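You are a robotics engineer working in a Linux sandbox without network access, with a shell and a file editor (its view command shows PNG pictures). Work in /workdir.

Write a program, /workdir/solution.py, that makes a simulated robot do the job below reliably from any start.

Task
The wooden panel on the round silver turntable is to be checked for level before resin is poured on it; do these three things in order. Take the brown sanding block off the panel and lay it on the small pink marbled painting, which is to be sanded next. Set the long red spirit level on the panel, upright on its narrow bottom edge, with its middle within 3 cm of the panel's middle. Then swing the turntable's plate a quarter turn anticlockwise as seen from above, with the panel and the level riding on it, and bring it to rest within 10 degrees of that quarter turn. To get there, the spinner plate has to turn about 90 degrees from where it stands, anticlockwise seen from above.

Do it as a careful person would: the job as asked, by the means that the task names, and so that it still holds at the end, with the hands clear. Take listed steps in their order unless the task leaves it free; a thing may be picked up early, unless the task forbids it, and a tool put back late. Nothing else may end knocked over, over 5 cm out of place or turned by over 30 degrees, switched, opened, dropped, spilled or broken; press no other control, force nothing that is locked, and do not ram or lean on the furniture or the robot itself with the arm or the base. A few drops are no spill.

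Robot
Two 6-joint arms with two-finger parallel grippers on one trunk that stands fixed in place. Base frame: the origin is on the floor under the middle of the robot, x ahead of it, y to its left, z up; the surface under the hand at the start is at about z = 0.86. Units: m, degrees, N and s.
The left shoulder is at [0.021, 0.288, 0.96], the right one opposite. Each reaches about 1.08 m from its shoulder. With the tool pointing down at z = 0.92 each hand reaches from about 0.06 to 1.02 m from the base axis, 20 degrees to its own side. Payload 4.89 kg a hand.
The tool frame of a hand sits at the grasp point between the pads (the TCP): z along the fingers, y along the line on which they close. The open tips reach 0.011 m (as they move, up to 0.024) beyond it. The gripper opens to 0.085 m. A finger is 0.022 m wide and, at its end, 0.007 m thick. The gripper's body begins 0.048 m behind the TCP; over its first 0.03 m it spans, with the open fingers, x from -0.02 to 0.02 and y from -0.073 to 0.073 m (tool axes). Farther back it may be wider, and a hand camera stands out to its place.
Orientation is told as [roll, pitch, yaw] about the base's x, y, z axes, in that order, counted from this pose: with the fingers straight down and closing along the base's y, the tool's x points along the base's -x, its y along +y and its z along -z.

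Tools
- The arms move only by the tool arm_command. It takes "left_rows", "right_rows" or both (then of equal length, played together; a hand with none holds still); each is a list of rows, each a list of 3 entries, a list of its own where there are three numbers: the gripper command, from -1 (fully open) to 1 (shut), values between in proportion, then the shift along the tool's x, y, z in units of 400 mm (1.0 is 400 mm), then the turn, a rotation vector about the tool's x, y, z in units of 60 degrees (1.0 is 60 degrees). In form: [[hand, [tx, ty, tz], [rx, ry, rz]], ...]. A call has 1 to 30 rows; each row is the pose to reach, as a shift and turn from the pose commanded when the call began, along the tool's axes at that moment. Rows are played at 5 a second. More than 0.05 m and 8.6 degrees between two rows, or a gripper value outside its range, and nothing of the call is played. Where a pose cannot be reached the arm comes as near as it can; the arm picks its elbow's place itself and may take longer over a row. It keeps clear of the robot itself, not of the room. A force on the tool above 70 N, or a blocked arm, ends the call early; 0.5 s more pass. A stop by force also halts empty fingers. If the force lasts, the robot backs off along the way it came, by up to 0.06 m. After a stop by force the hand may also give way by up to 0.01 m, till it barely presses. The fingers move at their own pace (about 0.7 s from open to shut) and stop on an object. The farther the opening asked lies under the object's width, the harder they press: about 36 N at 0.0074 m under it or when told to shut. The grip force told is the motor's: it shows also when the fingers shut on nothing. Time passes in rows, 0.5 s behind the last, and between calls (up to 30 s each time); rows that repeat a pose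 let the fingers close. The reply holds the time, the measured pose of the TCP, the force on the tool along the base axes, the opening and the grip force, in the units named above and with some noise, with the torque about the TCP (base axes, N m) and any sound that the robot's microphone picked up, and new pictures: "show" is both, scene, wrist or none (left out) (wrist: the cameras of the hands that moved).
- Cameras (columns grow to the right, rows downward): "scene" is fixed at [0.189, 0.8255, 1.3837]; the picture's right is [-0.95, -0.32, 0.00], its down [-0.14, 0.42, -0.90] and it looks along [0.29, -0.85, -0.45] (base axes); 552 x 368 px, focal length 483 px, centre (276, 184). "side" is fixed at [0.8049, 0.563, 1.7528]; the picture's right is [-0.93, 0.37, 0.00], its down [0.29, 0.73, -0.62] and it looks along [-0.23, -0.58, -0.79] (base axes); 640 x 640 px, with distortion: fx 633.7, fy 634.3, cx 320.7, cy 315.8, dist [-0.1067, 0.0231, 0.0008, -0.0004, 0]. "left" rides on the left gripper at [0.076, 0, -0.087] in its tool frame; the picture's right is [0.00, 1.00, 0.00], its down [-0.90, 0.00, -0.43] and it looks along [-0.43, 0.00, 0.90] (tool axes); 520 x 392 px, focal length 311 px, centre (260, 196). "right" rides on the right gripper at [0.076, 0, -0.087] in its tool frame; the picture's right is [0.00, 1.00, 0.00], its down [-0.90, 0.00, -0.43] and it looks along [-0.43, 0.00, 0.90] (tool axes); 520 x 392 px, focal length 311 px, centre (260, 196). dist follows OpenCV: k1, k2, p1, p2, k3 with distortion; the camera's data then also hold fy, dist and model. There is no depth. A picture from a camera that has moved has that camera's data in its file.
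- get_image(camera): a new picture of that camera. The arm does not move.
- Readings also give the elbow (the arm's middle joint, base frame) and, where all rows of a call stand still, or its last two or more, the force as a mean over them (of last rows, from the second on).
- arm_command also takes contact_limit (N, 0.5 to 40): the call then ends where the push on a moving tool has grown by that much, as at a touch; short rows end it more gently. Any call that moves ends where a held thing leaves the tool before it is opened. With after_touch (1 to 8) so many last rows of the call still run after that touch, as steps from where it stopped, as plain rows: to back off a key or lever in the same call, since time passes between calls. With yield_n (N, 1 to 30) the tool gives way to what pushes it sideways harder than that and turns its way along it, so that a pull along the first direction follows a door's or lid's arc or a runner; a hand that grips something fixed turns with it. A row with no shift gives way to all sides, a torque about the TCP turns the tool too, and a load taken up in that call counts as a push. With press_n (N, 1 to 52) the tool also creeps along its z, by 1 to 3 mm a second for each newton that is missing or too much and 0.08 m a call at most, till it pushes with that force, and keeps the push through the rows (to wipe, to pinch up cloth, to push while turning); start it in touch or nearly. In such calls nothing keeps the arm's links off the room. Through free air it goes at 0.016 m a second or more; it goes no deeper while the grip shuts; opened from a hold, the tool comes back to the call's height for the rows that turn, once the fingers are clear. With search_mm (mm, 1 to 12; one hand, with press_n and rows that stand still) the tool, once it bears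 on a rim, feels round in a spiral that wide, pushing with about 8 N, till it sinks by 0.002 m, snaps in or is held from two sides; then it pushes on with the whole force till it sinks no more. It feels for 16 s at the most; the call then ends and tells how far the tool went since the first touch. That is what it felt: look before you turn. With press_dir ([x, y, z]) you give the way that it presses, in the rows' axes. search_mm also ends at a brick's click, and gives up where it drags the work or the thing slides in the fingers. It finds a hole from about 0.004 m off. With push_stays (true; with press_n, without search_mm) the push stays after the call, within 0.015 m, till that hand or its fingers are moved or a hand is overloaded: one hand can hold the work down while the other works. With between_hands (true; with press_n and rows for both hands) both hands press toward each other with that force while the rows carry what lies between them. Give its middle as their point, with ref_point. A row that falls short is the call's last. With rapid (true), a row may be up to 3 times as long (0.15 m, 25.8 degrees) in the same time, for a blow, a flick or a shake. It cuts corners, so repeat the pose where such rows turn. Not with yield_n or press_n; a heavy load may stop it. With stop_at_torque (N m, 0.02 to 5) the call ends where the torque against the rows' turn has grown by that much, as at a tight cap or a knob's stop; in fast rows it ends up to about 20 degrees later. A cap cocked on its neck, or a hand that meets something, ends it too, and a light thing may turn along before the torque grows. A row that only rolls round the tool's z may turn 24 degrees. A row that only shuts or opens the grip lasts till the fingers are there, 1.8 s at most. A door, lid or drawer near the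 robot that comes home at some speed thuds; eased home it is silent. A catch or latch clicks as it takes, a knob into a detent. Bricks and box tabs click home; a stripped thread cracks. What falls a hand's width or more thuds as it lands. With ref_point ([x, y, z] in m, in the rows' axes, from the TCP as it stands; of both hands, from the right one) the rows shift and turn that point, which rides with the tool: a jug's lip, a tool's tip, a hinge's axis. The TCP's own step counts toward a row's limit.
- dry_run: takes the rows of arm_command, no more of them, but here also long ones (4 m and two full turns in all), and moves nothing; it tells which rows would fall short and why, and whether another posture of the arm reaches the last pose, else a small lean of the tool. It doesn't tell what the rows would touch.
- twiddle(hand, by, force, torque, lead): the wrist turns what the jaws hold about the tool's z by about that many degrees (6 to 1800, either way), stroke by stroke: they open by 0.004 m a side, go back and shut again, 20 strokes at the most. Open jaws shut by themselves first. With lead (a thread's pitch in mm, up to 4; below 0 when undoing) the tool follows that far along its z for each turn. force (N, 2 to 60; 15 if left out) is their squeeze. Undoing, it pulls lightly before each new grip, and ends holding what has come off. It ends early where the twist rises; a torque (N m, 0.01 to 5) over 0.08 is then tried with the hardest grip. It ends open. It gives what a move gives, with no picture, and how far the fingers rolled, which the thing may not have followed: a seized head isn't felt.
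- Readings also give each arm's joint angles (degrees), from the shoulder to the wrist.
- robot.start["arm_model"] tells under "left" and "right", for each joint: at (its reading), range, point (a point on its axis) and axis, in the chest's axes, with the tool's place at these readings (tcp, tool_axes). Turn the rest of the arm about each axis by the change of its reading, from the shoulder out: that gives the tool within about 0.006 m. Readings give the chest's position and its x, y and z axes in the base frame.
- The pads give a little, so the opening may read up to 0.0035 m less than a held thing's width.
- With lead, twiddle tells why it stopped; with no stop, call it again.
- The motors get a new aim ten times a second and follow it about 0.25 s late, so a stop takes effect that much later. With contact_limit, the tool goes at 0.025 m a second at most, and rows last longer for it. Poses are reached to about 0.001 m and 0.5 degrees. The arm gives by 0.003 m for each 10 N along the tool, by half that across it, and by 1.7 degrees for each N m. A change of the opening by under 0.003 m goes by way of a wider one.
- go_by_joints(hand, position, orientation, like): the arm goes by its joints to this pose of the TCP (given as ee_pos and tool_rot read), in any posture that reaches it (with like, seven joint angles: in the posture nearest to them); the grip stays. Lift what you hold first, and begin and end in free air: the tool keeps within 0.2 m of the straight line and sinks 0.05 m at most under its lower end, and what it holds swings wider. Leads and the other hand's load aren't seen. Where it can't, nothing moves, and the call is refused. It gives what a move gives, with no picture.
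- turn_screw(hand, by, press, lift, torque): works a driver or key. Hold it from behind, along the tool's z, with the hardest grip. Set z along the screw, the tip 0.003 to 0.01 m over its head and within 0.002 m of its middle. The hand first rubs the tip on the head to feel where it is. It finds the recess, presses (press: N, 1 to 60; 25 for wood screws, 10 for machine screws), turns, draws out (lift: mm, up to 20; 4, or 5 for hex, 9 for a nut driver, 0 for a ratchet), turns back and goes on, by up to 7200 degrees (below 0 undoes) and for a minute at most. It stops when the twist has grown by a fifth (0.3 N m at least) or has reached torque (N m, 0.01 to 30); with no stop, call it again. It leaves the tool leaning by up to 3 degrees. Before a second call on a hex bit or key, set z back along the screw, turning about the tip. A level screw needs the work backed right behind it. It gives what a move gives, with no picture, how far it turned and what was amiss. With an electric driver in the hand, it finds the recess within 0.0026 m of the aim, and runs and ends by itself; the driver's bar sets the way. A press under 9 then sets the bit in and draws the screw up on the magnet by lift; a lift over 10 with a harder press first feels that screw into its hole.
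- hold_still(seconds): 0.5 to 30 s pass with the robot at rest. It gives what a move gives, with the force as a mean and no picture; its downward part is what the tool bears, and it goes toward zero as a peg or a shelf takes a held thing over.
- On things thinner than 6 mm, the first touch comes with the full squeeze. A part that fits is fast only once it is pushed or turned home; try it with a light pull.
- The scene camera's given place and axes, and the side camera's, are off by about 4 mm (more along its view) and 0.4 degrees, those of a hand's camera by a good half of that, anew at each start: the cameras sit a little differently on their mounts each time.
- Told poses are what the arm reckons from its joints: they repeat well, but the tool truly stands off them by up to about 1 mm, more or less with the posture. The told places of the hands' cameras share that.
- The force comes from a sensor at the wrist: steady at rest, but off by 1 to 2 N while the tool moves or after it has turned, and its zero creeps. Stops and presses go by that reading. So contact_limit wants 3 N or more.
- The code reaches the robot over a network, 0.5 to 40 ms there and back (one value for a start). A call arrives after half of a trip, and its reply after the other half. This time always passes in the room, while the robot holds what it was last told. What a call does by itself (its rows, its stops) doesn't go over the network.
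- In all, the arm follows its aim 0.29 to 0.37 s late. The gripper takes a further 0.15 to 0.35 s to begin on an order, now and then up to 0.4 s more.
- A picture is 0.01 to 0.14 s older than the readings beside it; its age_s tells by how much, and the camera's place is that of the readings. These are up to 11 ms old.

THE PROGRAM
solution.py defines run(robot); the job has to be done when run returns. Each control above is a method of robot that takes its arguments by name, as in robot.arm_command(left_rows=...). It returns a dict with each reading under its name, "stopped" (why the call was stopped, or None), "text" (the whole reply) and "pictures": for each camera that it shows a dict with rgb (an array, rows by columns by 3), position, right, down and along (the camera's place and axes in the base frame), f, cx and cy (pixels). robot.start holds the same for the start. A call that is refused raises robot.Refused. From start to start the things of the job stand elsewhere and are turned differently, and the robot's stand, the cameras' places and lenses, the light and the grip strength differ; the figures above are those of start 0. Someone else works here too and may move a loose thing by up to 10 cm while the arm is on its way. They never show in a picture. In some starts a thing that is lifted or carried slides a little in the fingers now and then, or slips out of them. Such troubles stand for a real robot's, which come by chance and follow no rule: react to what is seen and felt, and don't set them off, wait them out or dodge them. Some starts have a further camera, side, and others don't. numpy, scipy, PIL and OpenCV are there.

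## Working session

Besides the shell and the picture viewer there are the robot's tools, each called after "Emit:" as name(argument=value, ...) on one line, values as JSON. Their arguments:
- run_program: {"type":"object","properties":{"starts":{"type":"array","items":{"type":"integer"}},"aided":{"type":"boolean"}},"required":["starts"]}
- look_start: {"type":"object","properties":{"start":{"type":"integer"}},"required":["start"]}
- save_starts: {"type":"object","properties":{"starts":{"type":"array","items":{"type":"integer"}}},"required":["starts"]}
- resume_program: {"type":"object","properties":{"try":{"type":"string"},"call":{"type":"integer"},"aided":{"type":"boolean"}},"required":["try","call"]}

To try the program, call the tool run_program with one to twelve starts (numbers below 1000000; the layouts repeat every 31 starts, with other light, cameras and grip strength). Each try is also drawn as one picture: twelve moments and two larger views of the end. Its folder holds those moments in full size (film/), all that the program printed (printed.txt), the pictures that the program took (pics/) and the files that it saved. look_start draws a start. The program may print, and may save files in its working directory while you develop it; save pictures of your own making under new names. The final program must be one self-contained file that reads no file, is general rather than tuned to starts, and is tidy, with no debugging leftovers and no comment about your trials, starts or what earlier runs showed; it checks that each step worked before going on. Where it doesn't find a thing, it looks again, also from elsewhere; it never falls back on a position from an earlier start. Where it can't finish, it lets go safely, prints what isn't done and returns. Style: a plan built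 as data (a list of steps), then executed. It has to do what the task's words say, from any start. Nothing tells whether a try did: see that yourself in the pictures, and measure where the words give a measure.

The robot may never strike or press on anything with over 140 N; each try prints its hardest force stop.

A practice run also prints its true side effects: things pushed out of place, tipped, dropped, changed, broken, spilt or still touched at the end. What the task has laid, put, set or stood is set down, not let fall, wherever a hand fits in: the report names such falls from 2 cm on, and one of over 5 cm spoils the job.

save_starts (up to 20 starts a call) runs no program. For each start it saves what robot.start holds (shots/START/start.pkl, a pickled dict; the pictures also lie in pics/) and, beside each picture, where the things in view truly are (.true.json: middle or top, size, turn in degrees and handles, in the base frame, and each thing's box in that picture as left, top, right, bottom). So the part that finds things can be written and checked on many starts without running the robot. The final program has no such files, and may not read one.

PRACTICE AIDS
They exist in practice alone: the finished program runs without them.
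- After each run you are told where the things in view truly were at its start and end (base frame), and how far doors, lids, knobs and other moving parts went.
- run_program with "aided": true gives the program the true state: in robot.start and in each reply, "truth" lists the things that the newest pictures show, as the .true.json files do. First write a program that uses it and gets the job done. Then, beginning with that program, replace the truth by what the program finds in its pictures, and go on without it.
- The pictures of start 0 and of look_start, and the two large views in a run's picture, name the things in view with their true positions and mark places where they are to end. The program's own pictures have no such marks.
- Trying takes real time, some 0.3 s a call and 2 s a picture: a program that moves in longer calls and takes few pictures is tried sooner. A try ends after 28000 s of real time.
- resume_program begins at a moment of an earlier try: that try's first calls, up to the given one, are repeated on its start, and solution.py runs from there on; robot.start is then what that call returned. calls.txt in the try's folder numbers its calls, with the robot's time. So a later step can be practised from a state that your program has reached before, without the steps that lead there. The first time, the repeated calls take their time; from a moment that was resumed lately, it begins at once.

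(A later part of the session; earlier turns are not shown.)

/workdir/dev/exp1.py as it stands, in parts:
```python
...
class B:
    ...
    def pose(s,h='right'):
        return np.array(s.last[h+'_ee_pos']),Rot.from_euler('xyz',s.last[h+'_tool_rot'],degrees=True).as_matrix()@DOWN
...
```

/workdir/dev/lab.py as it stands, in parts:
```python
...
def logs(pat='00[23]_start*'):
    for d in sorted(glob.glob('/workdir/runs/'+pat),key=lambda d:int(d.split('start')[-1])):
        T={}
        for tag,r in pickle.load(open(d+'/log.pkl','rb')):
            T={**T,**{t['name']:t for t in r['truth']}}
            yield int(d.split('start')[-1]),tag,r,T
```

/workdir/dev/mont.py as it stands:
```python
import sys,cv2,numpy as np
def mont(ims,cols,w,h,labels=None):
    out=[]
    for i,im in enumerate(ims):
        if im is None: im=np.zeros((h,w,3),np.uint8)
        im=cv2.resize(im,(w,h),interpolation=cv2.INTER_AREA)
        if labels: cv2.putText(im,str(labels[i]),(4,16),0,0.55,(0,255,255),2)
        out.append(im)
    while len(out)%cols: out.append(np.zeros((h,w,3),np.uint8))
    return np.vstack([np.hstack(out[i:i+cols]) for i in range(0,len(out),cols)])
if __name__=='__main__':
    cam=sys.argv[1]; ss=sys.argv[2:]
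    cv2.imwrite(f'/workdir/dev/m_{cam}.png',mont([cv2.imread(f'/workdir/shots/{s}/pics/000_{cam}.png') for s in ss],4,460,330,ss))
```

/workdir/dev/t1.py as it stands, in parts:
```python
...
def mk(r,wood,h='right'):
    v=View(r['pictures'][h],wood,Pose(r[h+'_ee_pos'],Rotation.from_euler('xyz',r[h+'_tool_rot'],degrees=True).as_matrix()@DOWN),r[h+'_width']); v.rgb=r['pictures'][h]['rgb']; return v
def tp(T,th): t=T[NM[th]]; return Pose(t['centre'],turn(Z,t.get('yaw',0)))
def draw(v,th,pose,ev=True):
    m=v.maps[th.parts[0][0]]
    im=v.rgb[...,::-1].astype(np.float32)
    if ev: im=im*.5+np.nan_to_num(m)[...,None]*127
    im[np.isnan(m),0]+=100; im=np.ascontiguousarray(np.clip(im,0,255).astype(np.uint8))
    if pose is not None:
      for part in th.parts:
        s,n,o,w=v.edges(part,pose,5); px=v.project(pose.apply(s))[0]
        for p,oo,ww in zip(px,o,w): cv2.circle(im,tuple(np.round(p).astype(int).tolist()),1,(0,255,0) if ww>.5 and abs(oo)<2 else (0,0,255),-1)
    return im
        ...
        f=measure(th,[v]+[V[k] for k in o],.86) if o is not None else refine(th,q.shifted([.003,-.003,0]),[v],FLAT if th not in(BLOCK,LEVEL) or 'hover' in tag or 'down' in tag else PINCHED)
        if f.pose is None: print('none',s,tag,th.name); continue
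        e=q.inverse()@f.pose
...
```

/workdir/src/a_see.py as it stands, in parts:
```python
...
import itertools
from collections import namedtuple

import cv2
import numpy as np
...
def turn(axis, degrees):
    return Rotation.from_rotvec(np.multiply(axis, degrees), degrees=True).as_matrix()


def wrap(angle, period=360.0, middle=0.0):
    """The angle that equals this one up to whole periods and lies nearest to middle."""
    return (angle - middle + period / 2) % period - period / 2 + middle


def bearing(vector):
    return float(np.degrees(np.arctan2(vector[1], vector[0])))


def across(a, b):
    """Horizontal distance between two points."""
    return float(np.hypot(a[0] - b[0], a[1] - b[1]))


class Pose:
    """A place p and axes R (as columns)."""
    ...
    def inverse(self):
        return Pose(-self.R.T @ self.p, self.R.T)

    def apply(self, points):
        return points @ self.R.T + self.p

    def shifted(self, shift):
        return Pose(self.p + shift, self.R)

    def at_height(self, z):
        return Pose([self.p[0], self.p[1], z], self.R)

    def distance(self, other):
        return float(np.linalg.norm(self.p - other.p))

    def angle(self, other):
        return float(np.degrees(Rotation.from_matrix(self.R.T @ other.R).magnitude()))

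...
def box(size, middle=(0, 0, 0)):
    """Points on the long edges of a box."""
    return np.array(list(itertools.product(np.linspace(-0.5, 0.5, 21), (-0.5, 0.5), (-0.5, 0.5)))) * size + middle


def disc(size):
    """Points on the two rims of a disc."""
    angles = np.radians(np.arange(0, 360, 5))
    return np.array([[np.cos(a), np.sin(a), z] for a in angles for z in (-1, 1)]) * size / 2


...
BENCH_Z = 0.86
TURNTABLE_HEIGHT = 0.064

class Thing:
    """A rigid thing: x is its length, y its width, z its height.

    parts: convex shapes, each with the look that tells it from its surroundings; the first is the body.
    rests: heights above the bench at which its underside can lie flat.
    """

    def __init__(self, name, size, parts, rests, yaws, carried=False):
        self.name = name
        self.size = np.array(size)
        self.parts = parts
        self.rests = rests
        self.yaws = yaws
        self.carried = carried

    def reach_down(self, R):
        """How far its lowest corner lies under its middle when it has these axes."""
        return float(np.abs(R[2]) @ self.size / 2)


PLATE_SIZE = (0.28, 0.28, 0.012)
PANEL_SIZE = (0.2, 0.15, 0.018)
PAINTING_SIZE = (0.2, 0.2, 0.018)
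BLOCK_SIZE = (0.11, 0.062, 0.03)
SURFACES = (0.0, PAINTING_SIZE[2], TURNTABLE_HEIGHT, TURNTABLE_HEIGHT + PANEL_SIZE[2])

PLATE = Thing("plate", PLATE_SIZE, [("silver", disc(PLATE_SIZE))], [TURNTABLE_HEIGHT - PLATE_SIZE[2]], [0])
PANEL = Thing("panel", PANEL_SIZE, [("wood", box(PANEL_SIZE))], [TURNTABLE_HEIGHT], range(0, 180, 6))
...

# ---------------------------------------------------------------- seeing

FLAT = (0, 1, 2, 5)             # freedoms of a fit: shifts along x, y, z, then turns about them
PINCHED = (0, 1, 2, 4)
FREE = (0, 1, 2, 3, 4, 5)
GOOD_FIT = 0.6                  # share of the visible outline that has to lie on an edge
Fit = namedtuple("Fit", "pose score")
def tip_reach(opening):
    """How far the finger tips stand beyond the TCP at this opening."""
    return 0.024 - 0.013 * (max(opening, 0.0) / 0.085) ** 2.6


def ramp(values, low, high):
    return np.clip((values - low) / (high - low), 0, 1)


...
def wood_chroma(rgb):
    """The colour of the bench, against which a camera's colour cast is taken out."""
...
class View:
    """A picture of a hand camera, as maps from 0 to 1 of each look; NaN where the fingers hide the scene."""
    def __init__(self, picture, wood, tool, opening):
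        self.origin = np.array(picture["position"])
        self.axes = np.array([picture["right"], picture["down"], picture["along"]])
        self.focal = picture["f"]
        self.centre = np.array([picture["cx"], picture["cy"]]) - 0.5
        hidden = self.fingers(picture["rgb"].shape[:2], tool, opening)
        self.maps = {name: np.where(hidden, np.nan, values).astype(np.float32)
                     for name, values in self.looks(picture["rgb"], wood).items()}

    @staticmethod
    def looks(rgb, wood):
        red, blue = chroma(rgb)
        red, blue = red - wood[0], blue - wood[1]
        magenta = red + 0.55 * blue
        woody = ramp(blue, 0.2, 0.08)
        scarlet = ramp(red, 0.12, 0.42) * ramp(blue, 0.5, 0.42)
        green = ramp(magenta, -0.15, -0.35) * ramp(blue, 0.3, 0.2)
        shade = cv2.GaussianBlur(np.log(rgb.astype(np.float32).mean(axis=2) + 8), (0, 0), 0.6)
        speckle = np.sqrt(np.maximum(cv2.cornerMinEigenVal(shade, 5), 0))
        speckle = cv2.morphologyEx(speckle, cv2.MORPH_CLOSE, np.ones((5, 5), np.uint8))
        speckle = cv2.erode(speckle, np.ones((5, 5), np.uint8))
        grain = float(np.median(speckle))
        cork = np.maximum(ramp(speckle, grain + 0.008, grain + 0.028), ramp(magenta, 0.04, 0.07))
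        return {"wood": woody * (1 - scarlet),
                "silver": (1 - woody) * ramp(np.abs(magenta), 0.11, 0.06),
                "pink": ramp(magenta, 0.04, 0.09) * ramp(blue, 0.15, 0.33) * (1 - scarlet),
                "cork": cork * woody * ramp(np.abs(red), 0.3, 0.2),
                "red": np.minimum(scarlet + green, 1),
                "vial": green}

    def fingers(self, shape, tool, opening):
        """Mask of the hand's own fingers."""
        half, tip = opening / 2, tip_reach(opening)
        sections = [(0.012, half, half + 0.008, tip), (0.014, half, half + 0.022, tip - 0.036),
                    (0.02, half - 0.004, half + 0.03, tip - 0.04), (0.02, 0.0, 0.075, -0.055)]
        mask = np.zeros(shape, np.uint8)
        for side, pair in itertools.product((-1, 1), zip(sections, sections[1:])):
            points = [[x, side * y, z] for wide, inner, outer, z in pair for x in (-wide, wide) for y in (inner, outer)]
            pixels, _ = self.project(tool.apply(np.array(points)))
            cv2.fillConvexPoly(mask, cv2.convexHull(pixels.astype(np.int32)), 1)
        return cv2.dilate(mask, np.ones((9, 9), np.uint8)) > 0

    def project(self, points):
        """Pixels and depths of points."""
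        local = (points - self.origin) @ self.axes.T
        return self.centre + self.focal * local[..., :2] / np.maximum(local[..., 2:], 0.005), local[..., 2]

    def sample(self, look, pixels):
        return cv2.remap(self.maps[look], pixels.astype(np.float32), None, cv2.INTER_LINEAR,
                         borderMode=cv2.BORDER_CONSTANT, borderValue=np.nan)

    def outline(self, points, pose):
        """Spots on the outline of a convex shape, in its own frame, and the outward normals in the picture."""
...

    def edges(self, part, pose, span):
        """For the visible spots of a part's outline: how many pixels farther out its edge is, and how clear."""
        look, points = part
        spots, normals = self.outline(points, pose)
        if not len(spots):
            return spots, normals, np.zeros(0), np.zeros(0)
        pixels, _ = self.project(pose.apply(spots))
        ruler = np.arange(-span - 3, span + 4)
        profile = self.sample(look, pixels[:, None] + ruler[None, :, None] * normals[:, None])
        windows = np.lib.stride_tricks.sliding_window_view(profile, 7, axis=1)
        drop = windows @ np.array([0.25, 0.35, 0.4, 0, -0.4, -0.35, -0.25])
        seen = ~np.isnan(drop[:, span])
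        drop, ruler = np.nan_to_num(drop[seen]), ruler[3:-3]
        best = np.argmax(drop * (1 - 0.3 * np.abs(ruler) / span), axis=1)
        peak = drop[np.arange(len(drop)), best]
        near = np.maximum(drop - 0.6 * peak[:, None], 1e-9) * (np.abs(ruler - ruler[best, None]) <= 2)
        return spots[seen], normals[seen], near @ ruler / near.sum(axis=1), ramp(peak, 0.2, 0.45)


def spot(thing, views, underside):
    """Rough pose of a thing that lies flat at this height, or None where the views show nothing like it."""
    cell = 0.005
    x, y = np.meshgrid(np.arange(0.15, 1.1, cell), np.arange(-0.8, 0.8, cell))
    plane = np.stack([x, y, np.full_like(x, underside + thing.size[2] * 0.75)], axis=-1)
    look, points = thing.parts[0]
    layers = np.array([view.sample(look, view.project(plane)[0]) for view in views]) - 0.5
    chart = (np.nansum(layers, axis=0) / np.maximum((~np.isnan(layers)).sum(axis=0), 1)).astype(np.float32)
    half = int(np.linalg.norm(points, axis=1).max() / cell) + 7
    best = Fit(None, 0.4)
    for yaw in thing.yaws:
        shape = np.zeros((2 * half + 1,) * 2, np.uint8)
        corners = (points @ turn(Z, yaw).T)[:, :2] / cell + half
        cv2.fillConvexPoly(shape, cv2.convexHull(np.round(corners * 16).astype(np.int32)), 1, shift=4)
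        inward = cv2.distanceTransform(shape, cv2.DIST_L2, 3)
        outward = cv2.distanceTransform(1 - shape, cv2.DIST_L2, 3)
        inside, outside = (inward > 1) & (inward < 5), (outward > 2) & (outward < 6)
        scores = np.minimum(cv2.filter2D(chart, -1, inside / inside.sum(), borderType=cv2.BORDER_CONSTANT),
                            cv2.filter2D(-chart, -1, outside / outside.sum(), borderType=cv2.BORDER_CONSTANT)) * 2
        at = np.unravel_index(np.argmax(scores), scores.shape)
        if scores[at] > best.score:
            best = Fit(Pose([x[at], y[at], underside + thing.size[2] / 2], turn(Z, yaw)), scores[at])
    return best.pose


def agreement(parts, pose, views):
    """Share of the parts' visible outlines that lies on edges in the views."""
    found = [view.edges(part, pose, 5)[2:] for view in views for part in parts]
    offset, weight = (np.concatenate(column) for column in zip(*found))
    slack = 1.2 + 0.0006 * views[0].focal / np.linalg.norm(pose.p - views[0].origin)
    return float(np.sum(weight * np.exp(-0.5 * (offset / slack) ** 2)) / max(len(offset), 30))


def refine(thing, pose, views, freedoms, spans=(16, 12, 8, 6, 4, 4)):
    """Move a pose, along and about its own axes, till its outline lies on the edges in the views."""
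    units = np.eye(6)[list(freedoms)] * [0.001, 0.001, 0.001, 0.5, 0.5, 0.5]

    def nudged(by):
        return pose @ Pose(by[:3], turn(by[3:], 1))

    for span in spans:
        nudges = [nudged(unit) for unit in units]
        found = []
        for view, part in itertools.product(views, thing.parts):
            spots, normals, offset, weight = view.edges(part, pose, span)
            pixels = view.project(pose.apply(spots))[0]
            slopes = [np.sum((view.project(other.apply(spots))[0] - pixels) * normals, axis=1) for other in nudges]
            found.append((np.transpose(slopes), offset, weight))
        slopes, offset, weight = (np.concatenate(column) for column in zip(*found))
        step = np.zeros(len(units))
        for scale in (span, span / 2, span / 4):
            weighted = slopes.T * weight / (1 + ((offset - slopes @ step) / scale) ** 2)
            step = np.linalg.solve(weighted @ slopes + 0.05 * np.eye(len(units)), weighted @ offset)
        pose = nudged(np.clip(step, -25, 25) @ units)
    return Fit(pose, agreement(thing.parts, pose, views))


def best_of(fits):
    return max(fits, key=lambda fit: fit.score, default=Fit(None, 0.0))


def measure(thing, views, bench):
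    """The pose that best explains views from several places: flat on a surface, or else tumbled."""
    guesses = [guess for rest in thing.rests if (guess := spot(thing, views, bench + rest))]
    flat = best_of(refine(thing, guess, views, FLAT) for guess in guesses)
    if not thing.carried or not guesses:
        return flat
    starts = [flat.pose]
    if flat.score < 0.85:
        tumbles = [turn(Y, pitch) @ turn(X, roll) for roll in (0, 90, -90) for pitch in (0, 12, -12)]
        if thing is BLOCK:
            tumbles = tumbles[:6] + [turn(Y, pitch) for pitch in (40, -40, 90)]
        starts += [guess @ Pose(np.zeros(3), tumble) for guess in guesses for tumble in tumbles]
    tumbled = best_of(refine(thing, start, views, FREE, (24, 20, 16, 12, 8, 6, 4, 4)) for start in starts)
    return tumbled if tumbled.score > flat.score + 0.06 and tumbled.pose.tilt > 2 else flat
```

View /workdir/dev/z.png

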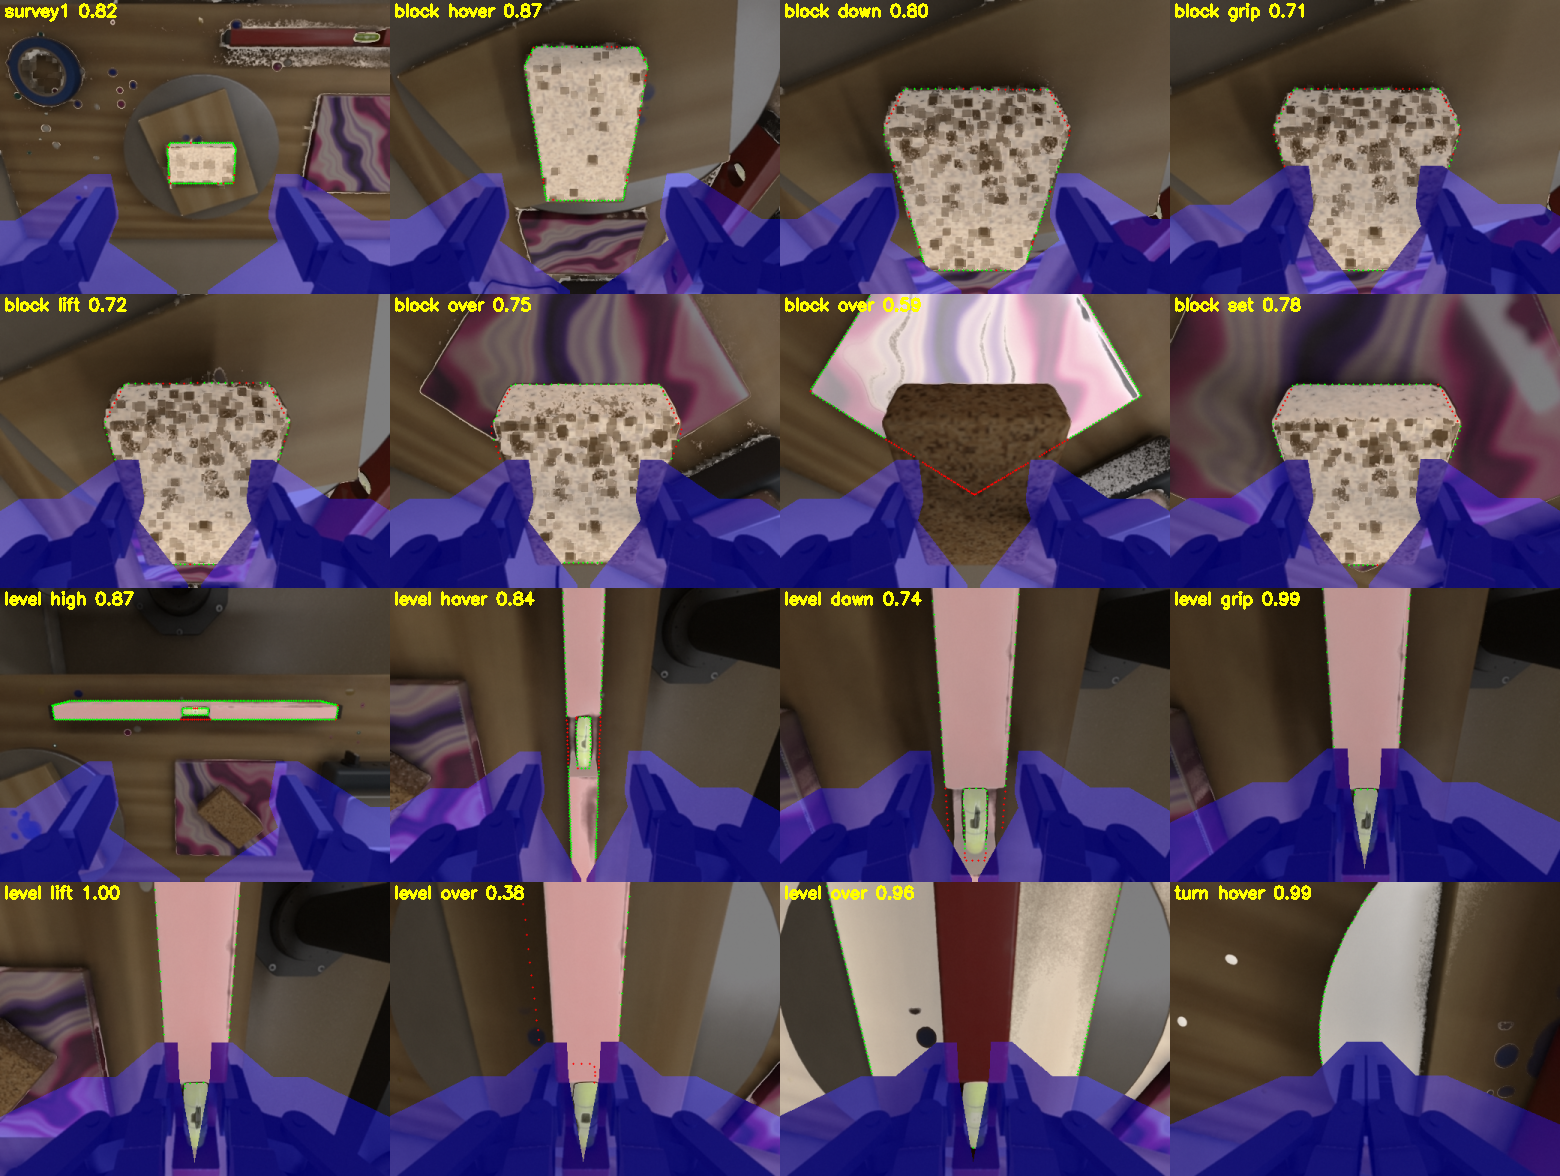

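```bash
cd /workdir; python3 - <<'E'
import re
s=open('src/a_see.py').read()
def rep(a,b,n=1):
    global s
    assert s.count(a)>=1,a
    s=s.replace(a,b)
rep('''def disc(size):''','''def bevelled(size, bevel):
    """Points on a box whose edges are cut off."""
    return np.vstack([box(size - 2 * bevel * (1 - axis)) for axis in (X, Y, Z)])


def disc(size):''')
rep('''    parts: convex shapes, each with the look that tells it from its surroundings; the first is the body.
    rests: heights above the bench at which its underside can lie flat.
    """

    def __init__(self, name, size, parts, rests, yaws, carried=False):
        self.name = name
''','''    look: what tells it from its surroundings. parts: the convex shapes that have this look.
    rests: heights above the bench at which its underside can lie flat. yaws: headings to search it at.
    """

    def __init__(self, name, look, size, parts, rests, yaws, carried=False):
        self.name = name
        self.look = look
''')
a=s.index('PLATE = Thing('); b=s.index('# ---------------------------------------------------------------- seeing')
s=s[:a]+'''PLATE = Thing("plate", "silver", PLATE_SIZE, [disc(PLATE_SIZE)], [TURNTABLE_HEIGHT - PLATE_SIZE[2]], [0])
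PANEL = Thing("panel", "wood", PANEL_SIZE, [box(PANEL_SIZE)], [TURNTABLE_HEIGHT], range(0, 180, 6))
PAINTING = Thing("painting", "pink", PAINTING_SIZE, [box(PAINTING_SIZE)], [0.0], range(0, 90, 6))
BLOCK = Thing("sanding block", "cork", BLOCK_SIZE, [bevelled(BLOCK_SIZE, 0.003)],
              SURFACES, range(0, 180, 10), carried=True)
LEVEL = Thing("spirit level", "red", LEVEL_SIZE, [box((0.195, 0.022, 0.052), (x, 0, 0)) for x in (-0.121, 0.121)],
              SURFACES, range(0, 180, 3), carried=True)
VIAL = box((0.028, 0.004, 0.004), (0, 0, 0.015))     # in the notch at the middle of the level's top edge

'''+s[b:]
rep('BLOCK_SIZE = (0.11, 0.062, 0.03)\n','BLOCK_SIZE = (0.11, 0.062, 0.03)\nLEVEL_SIZE = (0.45, 0.022, 0.052)\n')
rep('"red": np.minimum(scarlet + green, 1),','"red": scarlet,')
rep('''        green = ramp(magenta, -0.15, -0.35) * ramp(blue, 0.3, 0.2)\n''','')
rep('"vial": green}','"green": ramp(magenta, -0.1, -0.25) * ramp(blue, 0.3, 0.2)}')
rep('cv2.MORPH_CLOSE, np.ones((5, 5)','cv2.MORPH_CLOSE, np.ones((7, 7)')
rep('''    def edges(self, part, pose, span):
        """For the visible spots of a part's outline: how many pixels farther out its edge is, and how clear."""
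        look, points = part
        spots, normals = self.outline(points, pose)''','''    def edges(self, look, part, pose, span):
        """For the visible spots of a part's outline: how many pixels farther out its edge is, and how clear."""
        spots, normals = self.outline(part, pose)''')
rep('''    def sample(self''','''    def pixels_per_mm(self, point):
        return 0.001 * self.focal / max(np.linalg.norm(point - self.origin), 0.08)

    def sample(self''')
rep('''    look, points = thing.parts[0]
    layers = np.array([view.sample(look,''','''    points = np.vstack(thing.parts)
    layers = np.array([view.sample(thing.look,''')
rep('Fit(None, 0.4)','Fit(None, 0.2)')
a=s.index('def agreement('); b=s.index('    units = ')
s=s[:a]+'''def agreement(thing, pose, views):
    """Share of a thing's visible outline that lies on edges in the views."""
    found = [view.edges(thing.look, part, pose, 6)[2:] for view in views for part in thing.parts]
    offset, weight = (np.concatenate(column) for column in zip(*found))
    slack = 1.0 + 0.8 * views[0].pixels_per_mm(pose.p)
    return float(np.sum(weight * np.exp(-0.5 * (offset / slack) ** 2)) / max(len(offset), 30))


def vial_seen(pose, views):
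    """How green the views are, from 0 to 1, where a level in this pose has its vial."""
    green = np.concatenate([view.sample("green", view.project(pose.apply(VIAL))[0][None])[0] for view in views])
    return float(np.nansum(green) / max(np.sum(~np.isnan(green)), 1))


def refine(thing, pose, views, freedoms):
    """Move a pose, along and about its own axes, till its outline lies on the edges in the views."""
'''+s[b:]
rep('''    for span in spans:
''','''    for reach_mm in (24, 18, 12, 8, 5, 3, 3):
        span = max(4, round(reach_mm * views[0].pixels_per_mm(pose.p)))
''')
rep('view.edges(part, pose, span)','view.edges(thing.look, part, pose, span)')
rep('agreement(thing.parts, pose','agreement(thing, pose')
rep(', FREE, (24, 20, 16, 12, 8, 6, 4, 4))',', FREE)')
open('src/a_see.py','w').write(s)
s=open('dev/t1.py').read()
rep('th.parts[0][0]','th.look'); rep('v.edges(part','v.edges(th.look,part')
rep("if f.pose is None:","if tag in('block over','block set','level lift','level over') and th.carried and r['right_width']<th.size[1]-.004: continue\n        if f.pose is None:")
open('dev/t1.py','w').write(s)
E
python3 dev/t1.py 10 | grep -v "plate"
```

```text
('survey1', 'panel') med [-2.5  1.5 -1.7 -0.1  0. ] max [5.4 4.  5.  0.2 0. ] score 0.91 0.95 t 0.27
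('survey1', 'sanding block') med [0.9 0.7 0.4 0.1 0. ] max [3.5 5.6 6.6 0.7 0. ] score 0.83 0.89 t 0.58
('survey2', 'painting') med [0.8 0.4 2.8 0.1 0. ] max [ 4.2  3.7 10.4  1.   0. ] score 0.73 0.88 t 0.12
('block hover', 'sanding block') med [-1.2  0.1  0.1 -0.1  0. ] max [4.2 2.7 3.6 0.5 0. ] score 0.85 0.89 t 0.01
('block down', 'sanding block') med [-1.5  0.3 -0.4 -0.1  0. ] max [4.1 2.8 3.6 0.6 0. ] score 0.80 0.84 t 0.01
('block grip', 'sanding block') med [-1.8  0.3 -0.4  0.   0.4] max [4.2 3.1 3.3 0.  0.9] score 0.70 0.74 t 0.01
('block lift', 'sanding block') med [-1.9 -0.1 -0.9  0.   0.4] max [4.1 3.1 3.4 0.  0.9] score 0.68 0.76 t 0.01
('block over', 'sanding block') med [-1.3 -0.1  0.5  0.   1.4] max [4.6 2.1 2.8 0.  1.9] score 0.77 0.80 t 0.01
('block over', 'painting') med [-0.6  0.6  0.4  0.1  0. ] max [3.5 4.8 2.7 0.6 0. ] score 0.53 0.59 t 0.01
('block set', 'sanding block') med [-1.1  0.1  0.8  0.   1. ] max [4.7 2.4 2.9 0.  2. ] score 0.76 0.85 t 0.01
('level high', 'spirit level') med [-0.6  1.  -0.7 -0.1  0. ] max [3.4 5.  7.5 0.3 0. ] score 0.71 0.87 t 2.16
('level hover', 'spirit level') med [-0.3  0.6  1.1 -0.1  0. ] max [3.3 2.4 5.3 0.2 0. ] score 0.86 0.90 t 0.01
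('level down', 'spirit level') med [-1.5  0.5 -0.7 -0.2  0. ] max [4.2 2.7 4.3 0.5 0. ] score 0.77 0.80 t 0.01
('level grip', 'spirit level') med [-1.4  0.4 -0.7  0.   0.5] max [4.1 2.4 7.5 0.  5.5] score 0.84 0.85 t 0.01
('level lift', 'spirit level') med [-2.   0.1 -2.   0.   0.7] max [3.8 2.7 6.1 0.  2.2] score 0.84 0.85 t 0.01
('level over', 'spirit level') med [-0.2  0.6  0.2  0.   0.3] max [ 3.9  3.1 22.3  0.  22.9] score 0.65 0.84 t 0.01
('level over', 'panel') med [-1.8  0.9 -0.8  0.1  0. ] max [25.5  3.2  5.1  0.3  0. ] score 0.91 0.99 t 0.01
('turn hover', 'panel') med [-1.8  0.1  1.   0.4  0. ] max [1.9 3.  1.8 0.7 0. ] score 0.88 0.94 t 0.01
('end', 'spirit level') med [-0.3  2.1 -2.4 -0.2  0. ] max [ 3.2 17.9 62.9  4.6 21.9] score 0.84 0.89 t 1.98
('end', 'panel') med [ 1.4  1.8 -1.9 -0.5  0. ] max [256.4   7.6  35.8  12.6   0. ] score 0.29 0.82 t 0.25
```

```bash
cd /workdir; cat > dev/t2.py <<'E'
from t1 import *
ims=[];lb=[]
for s,tag,r,T in logs():
    if 'right' not in r['pictures']: continue
    if tag=='start': wood=wood_chroma(r['pictures']['right']['rgb']); print()
    if tag in('level grip','level lift','level over','level set') and r['right_width']>.015:
        v=mk(r,wood);q=tp(T,LEVEL);f=refine(LEVEL,q.shifted([.003,-.003,0]),[v],PINCHED);e=q.inverse()@f.pose
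        print(s,'%5.1f %5.1f %5.1f %.2f'%(e.p[0]*1e3,e.p[2]*1e3,np.degrees(e.R[2,0]),f.score),end=' | ')
        if e.tilt>2: ims+=[draw(v,LEVEL,f.pose),v.rgb[...,::-1].copy()];lb+=[f'{s} {tag}']*2
cv2.imwrite('/workdir/dev/z.png',mont(ims[:8],4,390,294,lb))
E
python3 dev/t2.py
```

```text
0  -2.1  -3.0   0.7 0.85 | 0  -3.6  -6.0   2.2 0.85 | 0  -2.8  -4.0   0.4 0.87 | 0  -3.0  -2.9   0.3 0.87 | 
1   1.0  -0.7   0.1 0.87 | 1   0.3  -1.3   0.3 0.85 | 1   0.6  22.3 -21.2 0.68 | 1   1.1  22.3 -21.1 0.68 | 
2  -1.4  -1.9  -1.0 0.86 | 2  -2.0  -4.1   0.5 0.85 | 2  -0.1  21.3 -22.3 0.65 | 2  -1.0  -4.0   0.7 0.83 | 
3  -4.1  -4.1  -0.1 0.85 | 
4  -2.5  -4.3   0.1 0.85 | 4  -3.7  -6.1   0.8 0.85 | 4  -2.7  -5.5   0.2 0.85 | 4  -2.4  -4.5   0.2 0.83 | 
5   1.2   1.2  -0.0 0.87 | 5   1.1   0.4   0.3 0.87 | 5   0.3   1.3   0.3 0.84 | 5  -0.2   0.8   0.1 0.84 | 5   0.1   1.5  -0.1 0.83 | 
6   1.1  -2.6   0.3 0.84 | 6   0.5  -3.6   1.3 0.84 | 6   0.7  -2.5   0.4 0.84 | 6   1.0  -2.5   0.1 0.86 | 
7  -2.3  -0.3   0.6 0.84 | 7  -3.1  -1.4   0.5 0.84 | 7  -1.8  -0.8   0.4 0.86 | 7  -1.8   0.0   0.3 0.84 | 
8   2.5   1.3   0.7 0.86 | 8   1.4   0.2   0.7 0.84 | 8   2.5   1.5   0.1 0.82 | 8   2.5  25.0 -21.5 0.67 | 
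9  -2.1  -0.2   0.7 0.87 | 9  -2.6  -2.0   0.7 0.84 | 9  -1.9  -0.5   0.1 0.86 | 9  -1.9   0.5  -0.0 0.86 | 
10  -2.9  -1.6   0.2 0.84 | 10  -3.8  -3.7   0.8 0.85 | 10  -3.9  -2.5  -0.1 0.85 | 10  -3.1  -1.6   0.0 0.83 | 
11   0.1   0.8   0.5 0.84 | 
12   0.9   7.5  -5.5 0.84 | 12   0.2   2.3  -1.4 0.85 | 12   0.7   1.7   0.0 0.82 | 12   0.6   3.5  -1.6 0.84 | 
```

View /workdir/dev/z.png

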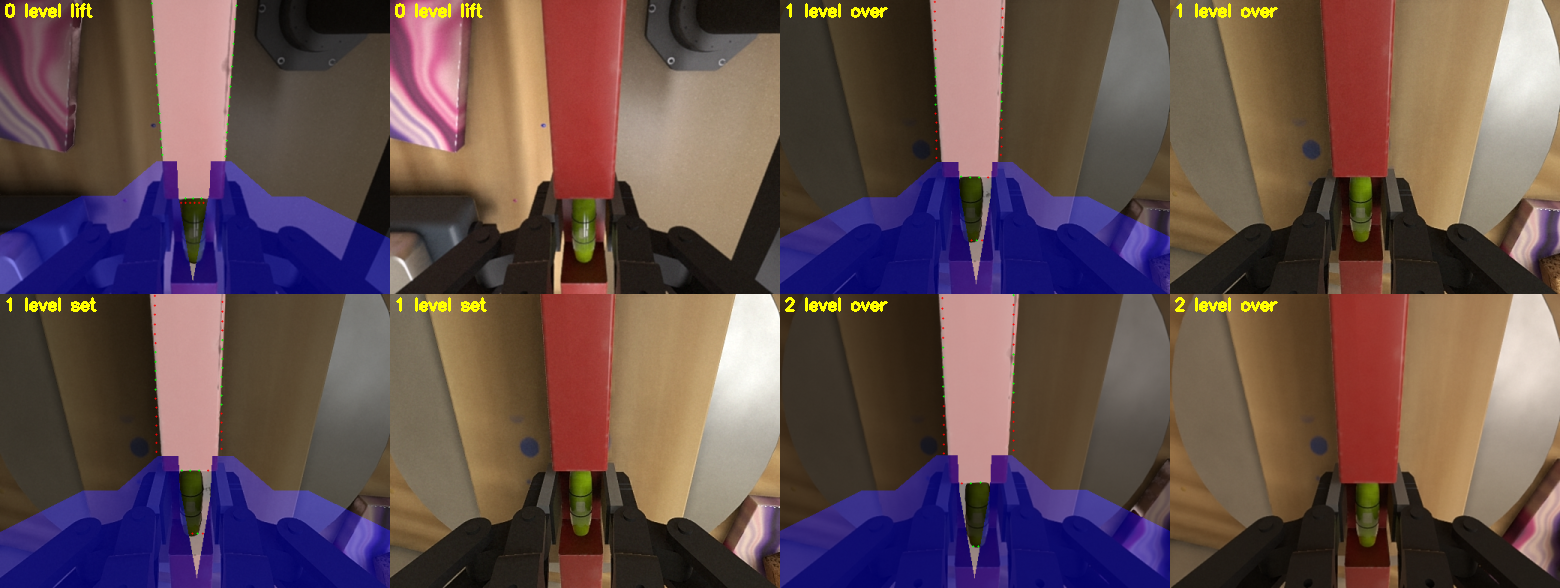

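```bash
cd /workdir; cat > dev/ed.py <<'E'
class Ed:
    def __init__(s,f): s.f='/workdir/'+f; s.s=open(s.f).read()
    def __enter__(s): return s
    def __exit__(s,t,*a):
        if t is None: open(s.f,'w').write(s.s)
    def rep(s,a,b):
        assert s.s.count(a)>=1,a
        s.s=s.s.replace(a,b)
    def between(s,a,b,new):
        i=s.s.index(a); j=s.s.index(b,i); s.s=s.s[:i]+new+s.s[j:]
E
cd dev; python3 - <<'E'
from ed import Ed
with Ed('src/a_see.py') as e:
    e.between('class Thing:','PLATE_SIZE =','''@dataclass(eq=False)
class Thing:
    """A rigid thing: x is its length, y its width, z its height."""
    name: str
    look: str                   # what tells it from its surroundings
    size: tuple
    parts: list                 # the convex shapes that have this look
    rests: tuple                # heights above the bench at which its underside can lie flat
    yaws: range                 # headings at which to search for it
    carried: bool = False
    web: tuple = ((0, 0, 0), (0, 0, 0))      # size and middle of what joins the parts, where they have no outline

    def turned(self, R):
        """The same thing, described in axes turned by right angles."""
        return replace(self, size=np.abs(self.size @ R), parts=[part @ R for part in self.parts],
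                       web=(np.abs(self.web[0] @ R), self.web[1] @ R))

    def underside(self, pose):
        """Height of its lowest corner."""
        return float(pose.p[2] - np.abs(pose.R[2]) @ self.size / 2)

    def distances(self, pose, points):
        """How far points lie outside its box; below zero inside."""
        beyond = np.abs(pose.inverse().apply(points)) - np.divide(self.size, 2)
        return np.linalg.norm(np.maximum(beyond, 0), axis=-1) + np.minimum(beyond.max(axis=-1), 0)


''')
    e.rep('from collections import namedtuple\n','from collections import namedtuple\nfrom dataclasses import dataclass, replace\n')
    e.between('PLATE = Thing(','VIAL =','''PLATE = Thing("plate", "silver", PLATE_SIZE, [disc(PLATE_SIZE)], (TURNTABLE_HEIGHT - PLATE_SIZE[2],), range(1))
PANEL = Thing("panel", "wood", PANEL_SIZE, [box(PANEL_SIZE)], (TURNTABLE_HEIGHT,), range(0, 180, 6))
PAINTING = Thing("painting", "pink", PAINTING_SIZE, [box(PAINTING_SIZE)], (0.0,), range(0, 90, 6))
BLOCK = Thing("sanding block", "cork", BLOCK_SIZE, [bevelled(BLOCK_SIZE, 0.003)],
              SURFACES, range(0, 180, 10), carried=True)
LEVEL = Thing("spirit level", "red", LEVEL_SIZE, [box((0.195, 0.022, 0.052), (x, 0, 0)) for x in (-0.121, 0.121)],
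              SURFACES, range(0, 180, 3), carried=True, web=((0.05, 0.03, 0.04), (0, 0, -0.014)))
''')
    e.rep('''    def edges(self, look, part, pose, span):''','''    def edges(self, thing, part, pose, span):''')
    e.rep('profile = self.sample(look,','profile = self.sample(thing.look,')
    e.rep('seen = ~np.isnan(drop[:, span])','seen = ~np.isnan(drop[:, span]) & np.any(2 * np.abs(spots - thing.web[1]) > thing.web[0], axis=1)')
    e.rep('view.edges(thing.look,','view.edges(thing,')
    e.rep('''        hidden = self.fingers(picture["rgb"].shape[:2], tool, opening)
        self.maps = {name: np.where(hidden, np.nan, values).astype(np.float32)
                     for name, values in self.looks(picture["rgb"], wood).items()}
''','''        self.maps = {name: values.astype(np.float32) for name, values in self.looks(picture["rgb"], wood).items()}
        self.hide(finger_parts(opening), tool)
''')
    e.between('    def fingers(self','    def project(','''    def hide(self, parts, pose):
        """Mark as unseen what lies behind these convex shapes."""
        mask = np.zeros(self.maps["wood"].shape, np.uint8)
        for part in parts:
            pixels, depth = self.project(pose.apply(part))
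            if np.any(depth > 0.02):
                cv2.fillConvexPoly(mask, cv2.convexHull(pixels[depth > 0.02].astype(np.int32)), 1)
        hidden = cv2.dilate(mask, np.ones((9, 9), np.uint8)) > 0
        for values in self.maps.values():
            values[hidden] = np.nan

''')
    e.rep('def ramp(','''def finger_parts(opening):
    """The fingers as convex shapes in the tool's frame."""
    half, tip = opening / 2, tip_reach(opening)
    sections = [(0.012, half, half + 0.008, tip), (0.014, half, half + 0.022, tip - 0.036),
                (0.02, half - 0.004, half + 0.03, tip - 0.04), (0.02, 0.0, 0.075, -0.055)]
    return [np.array([[x, side * y, z] for wide, inner, outer, z in pair for x in (-wide, wide) for y in (inner, outer)])
            for side in (-1, 1) for pair in zip(sections, sections[1:])]


def ramp(''')
with Ed('dev/t1.py') as e: e.rep('v.edges(th.look,','v.edges(th,')
E
cd ..; python3 dev/t2.py | awk 'NR>1' | cut -c1-120 | sed -n '1,3p;9p;13p'
cat > src/b_move.py <<'E'


# ---------------------------------------------------------------- moving

DOWN = np.diag([-1.0, 1.0, -1.0])
WIDE_OPEN = 0.085
ROWS_PER_SECOND = 5
MOST_ROWS = 29


class Trouble(Exception):
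    """Something did not go as it should; the step can be tried again."""


def pointing(yaw, lean=0.0):
    """Tool axes: the fingers point down and by lean toward the heading yaw; the camera is behind them."""
    return turn(Z, yaw) @ turn(Y, -lean) @ DOWN


def between(start, end, shares):
    """Tool poses on the straight way from start to end; the wrist never winds through its back."""
    angles = [Rotation.from_matrix(pose.R @ DOWN).as_euler("xyz") for pose in (start, end)]
    return [Pose(start.p + share * (end.p - start.p),
                 Rotation.from_euler("xyz", angles[0] + share * (angles[1] - angles[0])).as_matrix() @ DOWN)
            for share in shares]


def eased(count):
    """Shares of a way that begins and ends gently."""
    shares = np.arange(1, count + 1) / count
    return shares * shares * (3 - 2 * shares)


class Hand:
    """One arm with its gripper and its camera."""

    def __init__(self, robot, side):
        self.robot = robot
        self.side = side
        self.readings = robot.start
        self.asked_opening = WIDE_OPEN
        self.wood = wood_chroma(robot.start["pictures"][side]["rgb"])
        self.shoulder = np.add(robot.start["chest position"], robot.start["arm_model"][side]["point"][0])

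    @property
    def pose(self):
        turned = Rotation.from_euler("xyz", self.readings[self.side + "_tool_rot"], degrees=True)
        return Pose(self.readings[self.side + "_ee_pos"], turned.as_matrix() @ DOWN)

    @property
    def opening(self):
        return self.readings[self.side + "_width"]

    def look(self):
        picture = self.robot.get_image(camera=self.side)["pictures"][self.side]
        return View(picture, self.wood, self.pose, self.opening)

    def rows(self, poses):
        grip = float(np.clip(1 - 2 * self.asked_opening / WIDE_OPEN, -1, 1))
        steps = [self.pose.inverse() @ pose for pose in poses]
        return {self.side + "_rows": [[grip, (step.p / 0.4).tolist(),
                                       (Rotation.from_matrix(step.R).as_rotvec(degrees=True) / 60).tolist()]
                                      for step in steps]}

    def can_reach(self, *poses):
        way = between(self.pose, poses[0], (0.5,)) + list(poses)
        return "would fall short" not in self.robot.dry_run(**self.rows(way))["text"]

    def play(self, poses, **options):
        """Play one call; tells why it stopped early, or None."""
        self.readings = self.robot.arm_command(**self.rows(poses), **options)
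        return self.readings["stopped"]

    def fingers(self, opening):
        self.asked_opening = min(opening, WIDE_OPEN)
        self.play([self.pose] * 2)

    def move(self, goal, speed=0.16, spin=28.0):
        """Go straight to a pose through free air."""
        start = self.pose
        halfway = between(start, goal, (0.5,))[0]
        seconds = max(start.distance(goal) / speed, 2 * start.angle(halfway) / spin, 0.6)
        count = int(np.ceil(seconds * ROWS_PER_SECOND)) + 1
        if count > MOST_ROWS:
            self.move(halfway, speed, spin)
            self.move(goal, speed, spin)
            return
        stopped = self.play(between(start, goal, eased(count)) + [goal])
        if stopped or self.pose.distance(goal) > 0.012 or self.pose.angle(goal) > 4:
            raise Trouble(stopped or f"the {self.side} hand fell short")

    def feel(self, goal, limit, speed=0.025):
        """Go straight to a pose, but stop at a touch; tells whether there was one."""
        count = min(int(self.pose.distance(goal) / speed * ROWS_PER_SECOND) + 2, MOST_ROWS)
        return bool(self.play(between(self.pose, goal, np.arange(1, count + 1) / count), contact_limit=limit))

    def rise(self, height):
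        """Go up to a height; at full stretch, also toward the shoulder."""
        if self.pose.p[2] > height - 0.02:
            return
        inward = turn(Z, bearing(self.shoulder - self.pose.p)) @ X
        if self.can_reach(self.pose.at_height(height)):
            self.move(self.pose.at_height(height))
        else:
            self.move(self.pose.at_height(height).shifted(0.6 * (height - self.pose.p[2]) * inward))

    def travel(self, goal, height):
        """Go to a pose by a way that keeps above a height."""
        self.rise(height)
        if goal.p[2] < height - 0.02:
            above = goal.at_height(height)
            if not self.can_reach(above):
                above = above.shifted(0.6 * (height - goal.p[2]) * turn(Z, bearing(self.shoulder - goal.p)) @ X)
            self.move(above)
        self.move(goal)


class Load:
    """A thing in a hand's fingers, watched by that hand's camera."""

    def __init__(self, hand, thing, pose):
        self.hand = hand
        self.thing = thing
        self.origin = pose
        self.check_grip()
        self.first_seat = self.seat = hand.pose.inverse() @ pose
        self.camera_error = hand.pose.R.T @ (refine(thing, pose, [hand.look()], SHIFTS).pose.p - pose.p)

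    @property
    def pose(self):
        return self.hand.pose @ self.seat

    @property
    def held(self):
        return abs(self.hand.opening - self.thing.size[1]) < 0.005

    @property
    def slide(self):
        return self.seat.distance(self.first_seat)

    def check_grip(self):
        if not self.held:
            raise Trouble(f"the {self.thing.name} is not in the fingers")

    def tool_for(self, pose):
        return pose @ self.seat.inverse()

    def watch(self):
        """See how the thing sits in the fingers now. Gives the view of what lies around it."""
        self.check_grip()
        view, tool = self.hand.look(), self.hand.pose
        expected = tool @ self.seat.shifted(self.camera_error)
        fit = best_of(refine(self.thing, expected.shifted(-sag * Z), [view], SHIFTS) for sag in (0, 0.012, 0.024))
        pitched = refine(self.thing, fit.pose, [view], PINCHED)
        if pitched.pose.angle(fit.pose) > 4 and pitched.score > fit.score:
            fit = pitched
        if fit.score > 0.45 and fit.pose.distance(expected) < 0.05:
            self.seat = (tool.inverse() @ fit.pose).shifted(-self.camera_error)
        view.hide([box(self.thing.size)], tool @ self.seat.shifted(self.camera_error))
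        return view

    def carry(self, pose):
        self.hand.move(self.tool_for(pose), speed=0.1, spin=24.0)
        return self.watch()

    def lower(self, pose):
        """Lower the thing toward a pose till something bears it; tells whether that was at the pose's height."""
        surface = self.thing.underside(pose)
        for _ in range(5):
            near = self.pose.p[2] - pose.p[2] < 0.02
            aim = pose.shifted(-0.012 * Z if near else 0.012 * Z)
            touched = self.hand.feel(self.tool_for(aim), limit=5, speed=0.01 if near else 0.025)
            self.watch()
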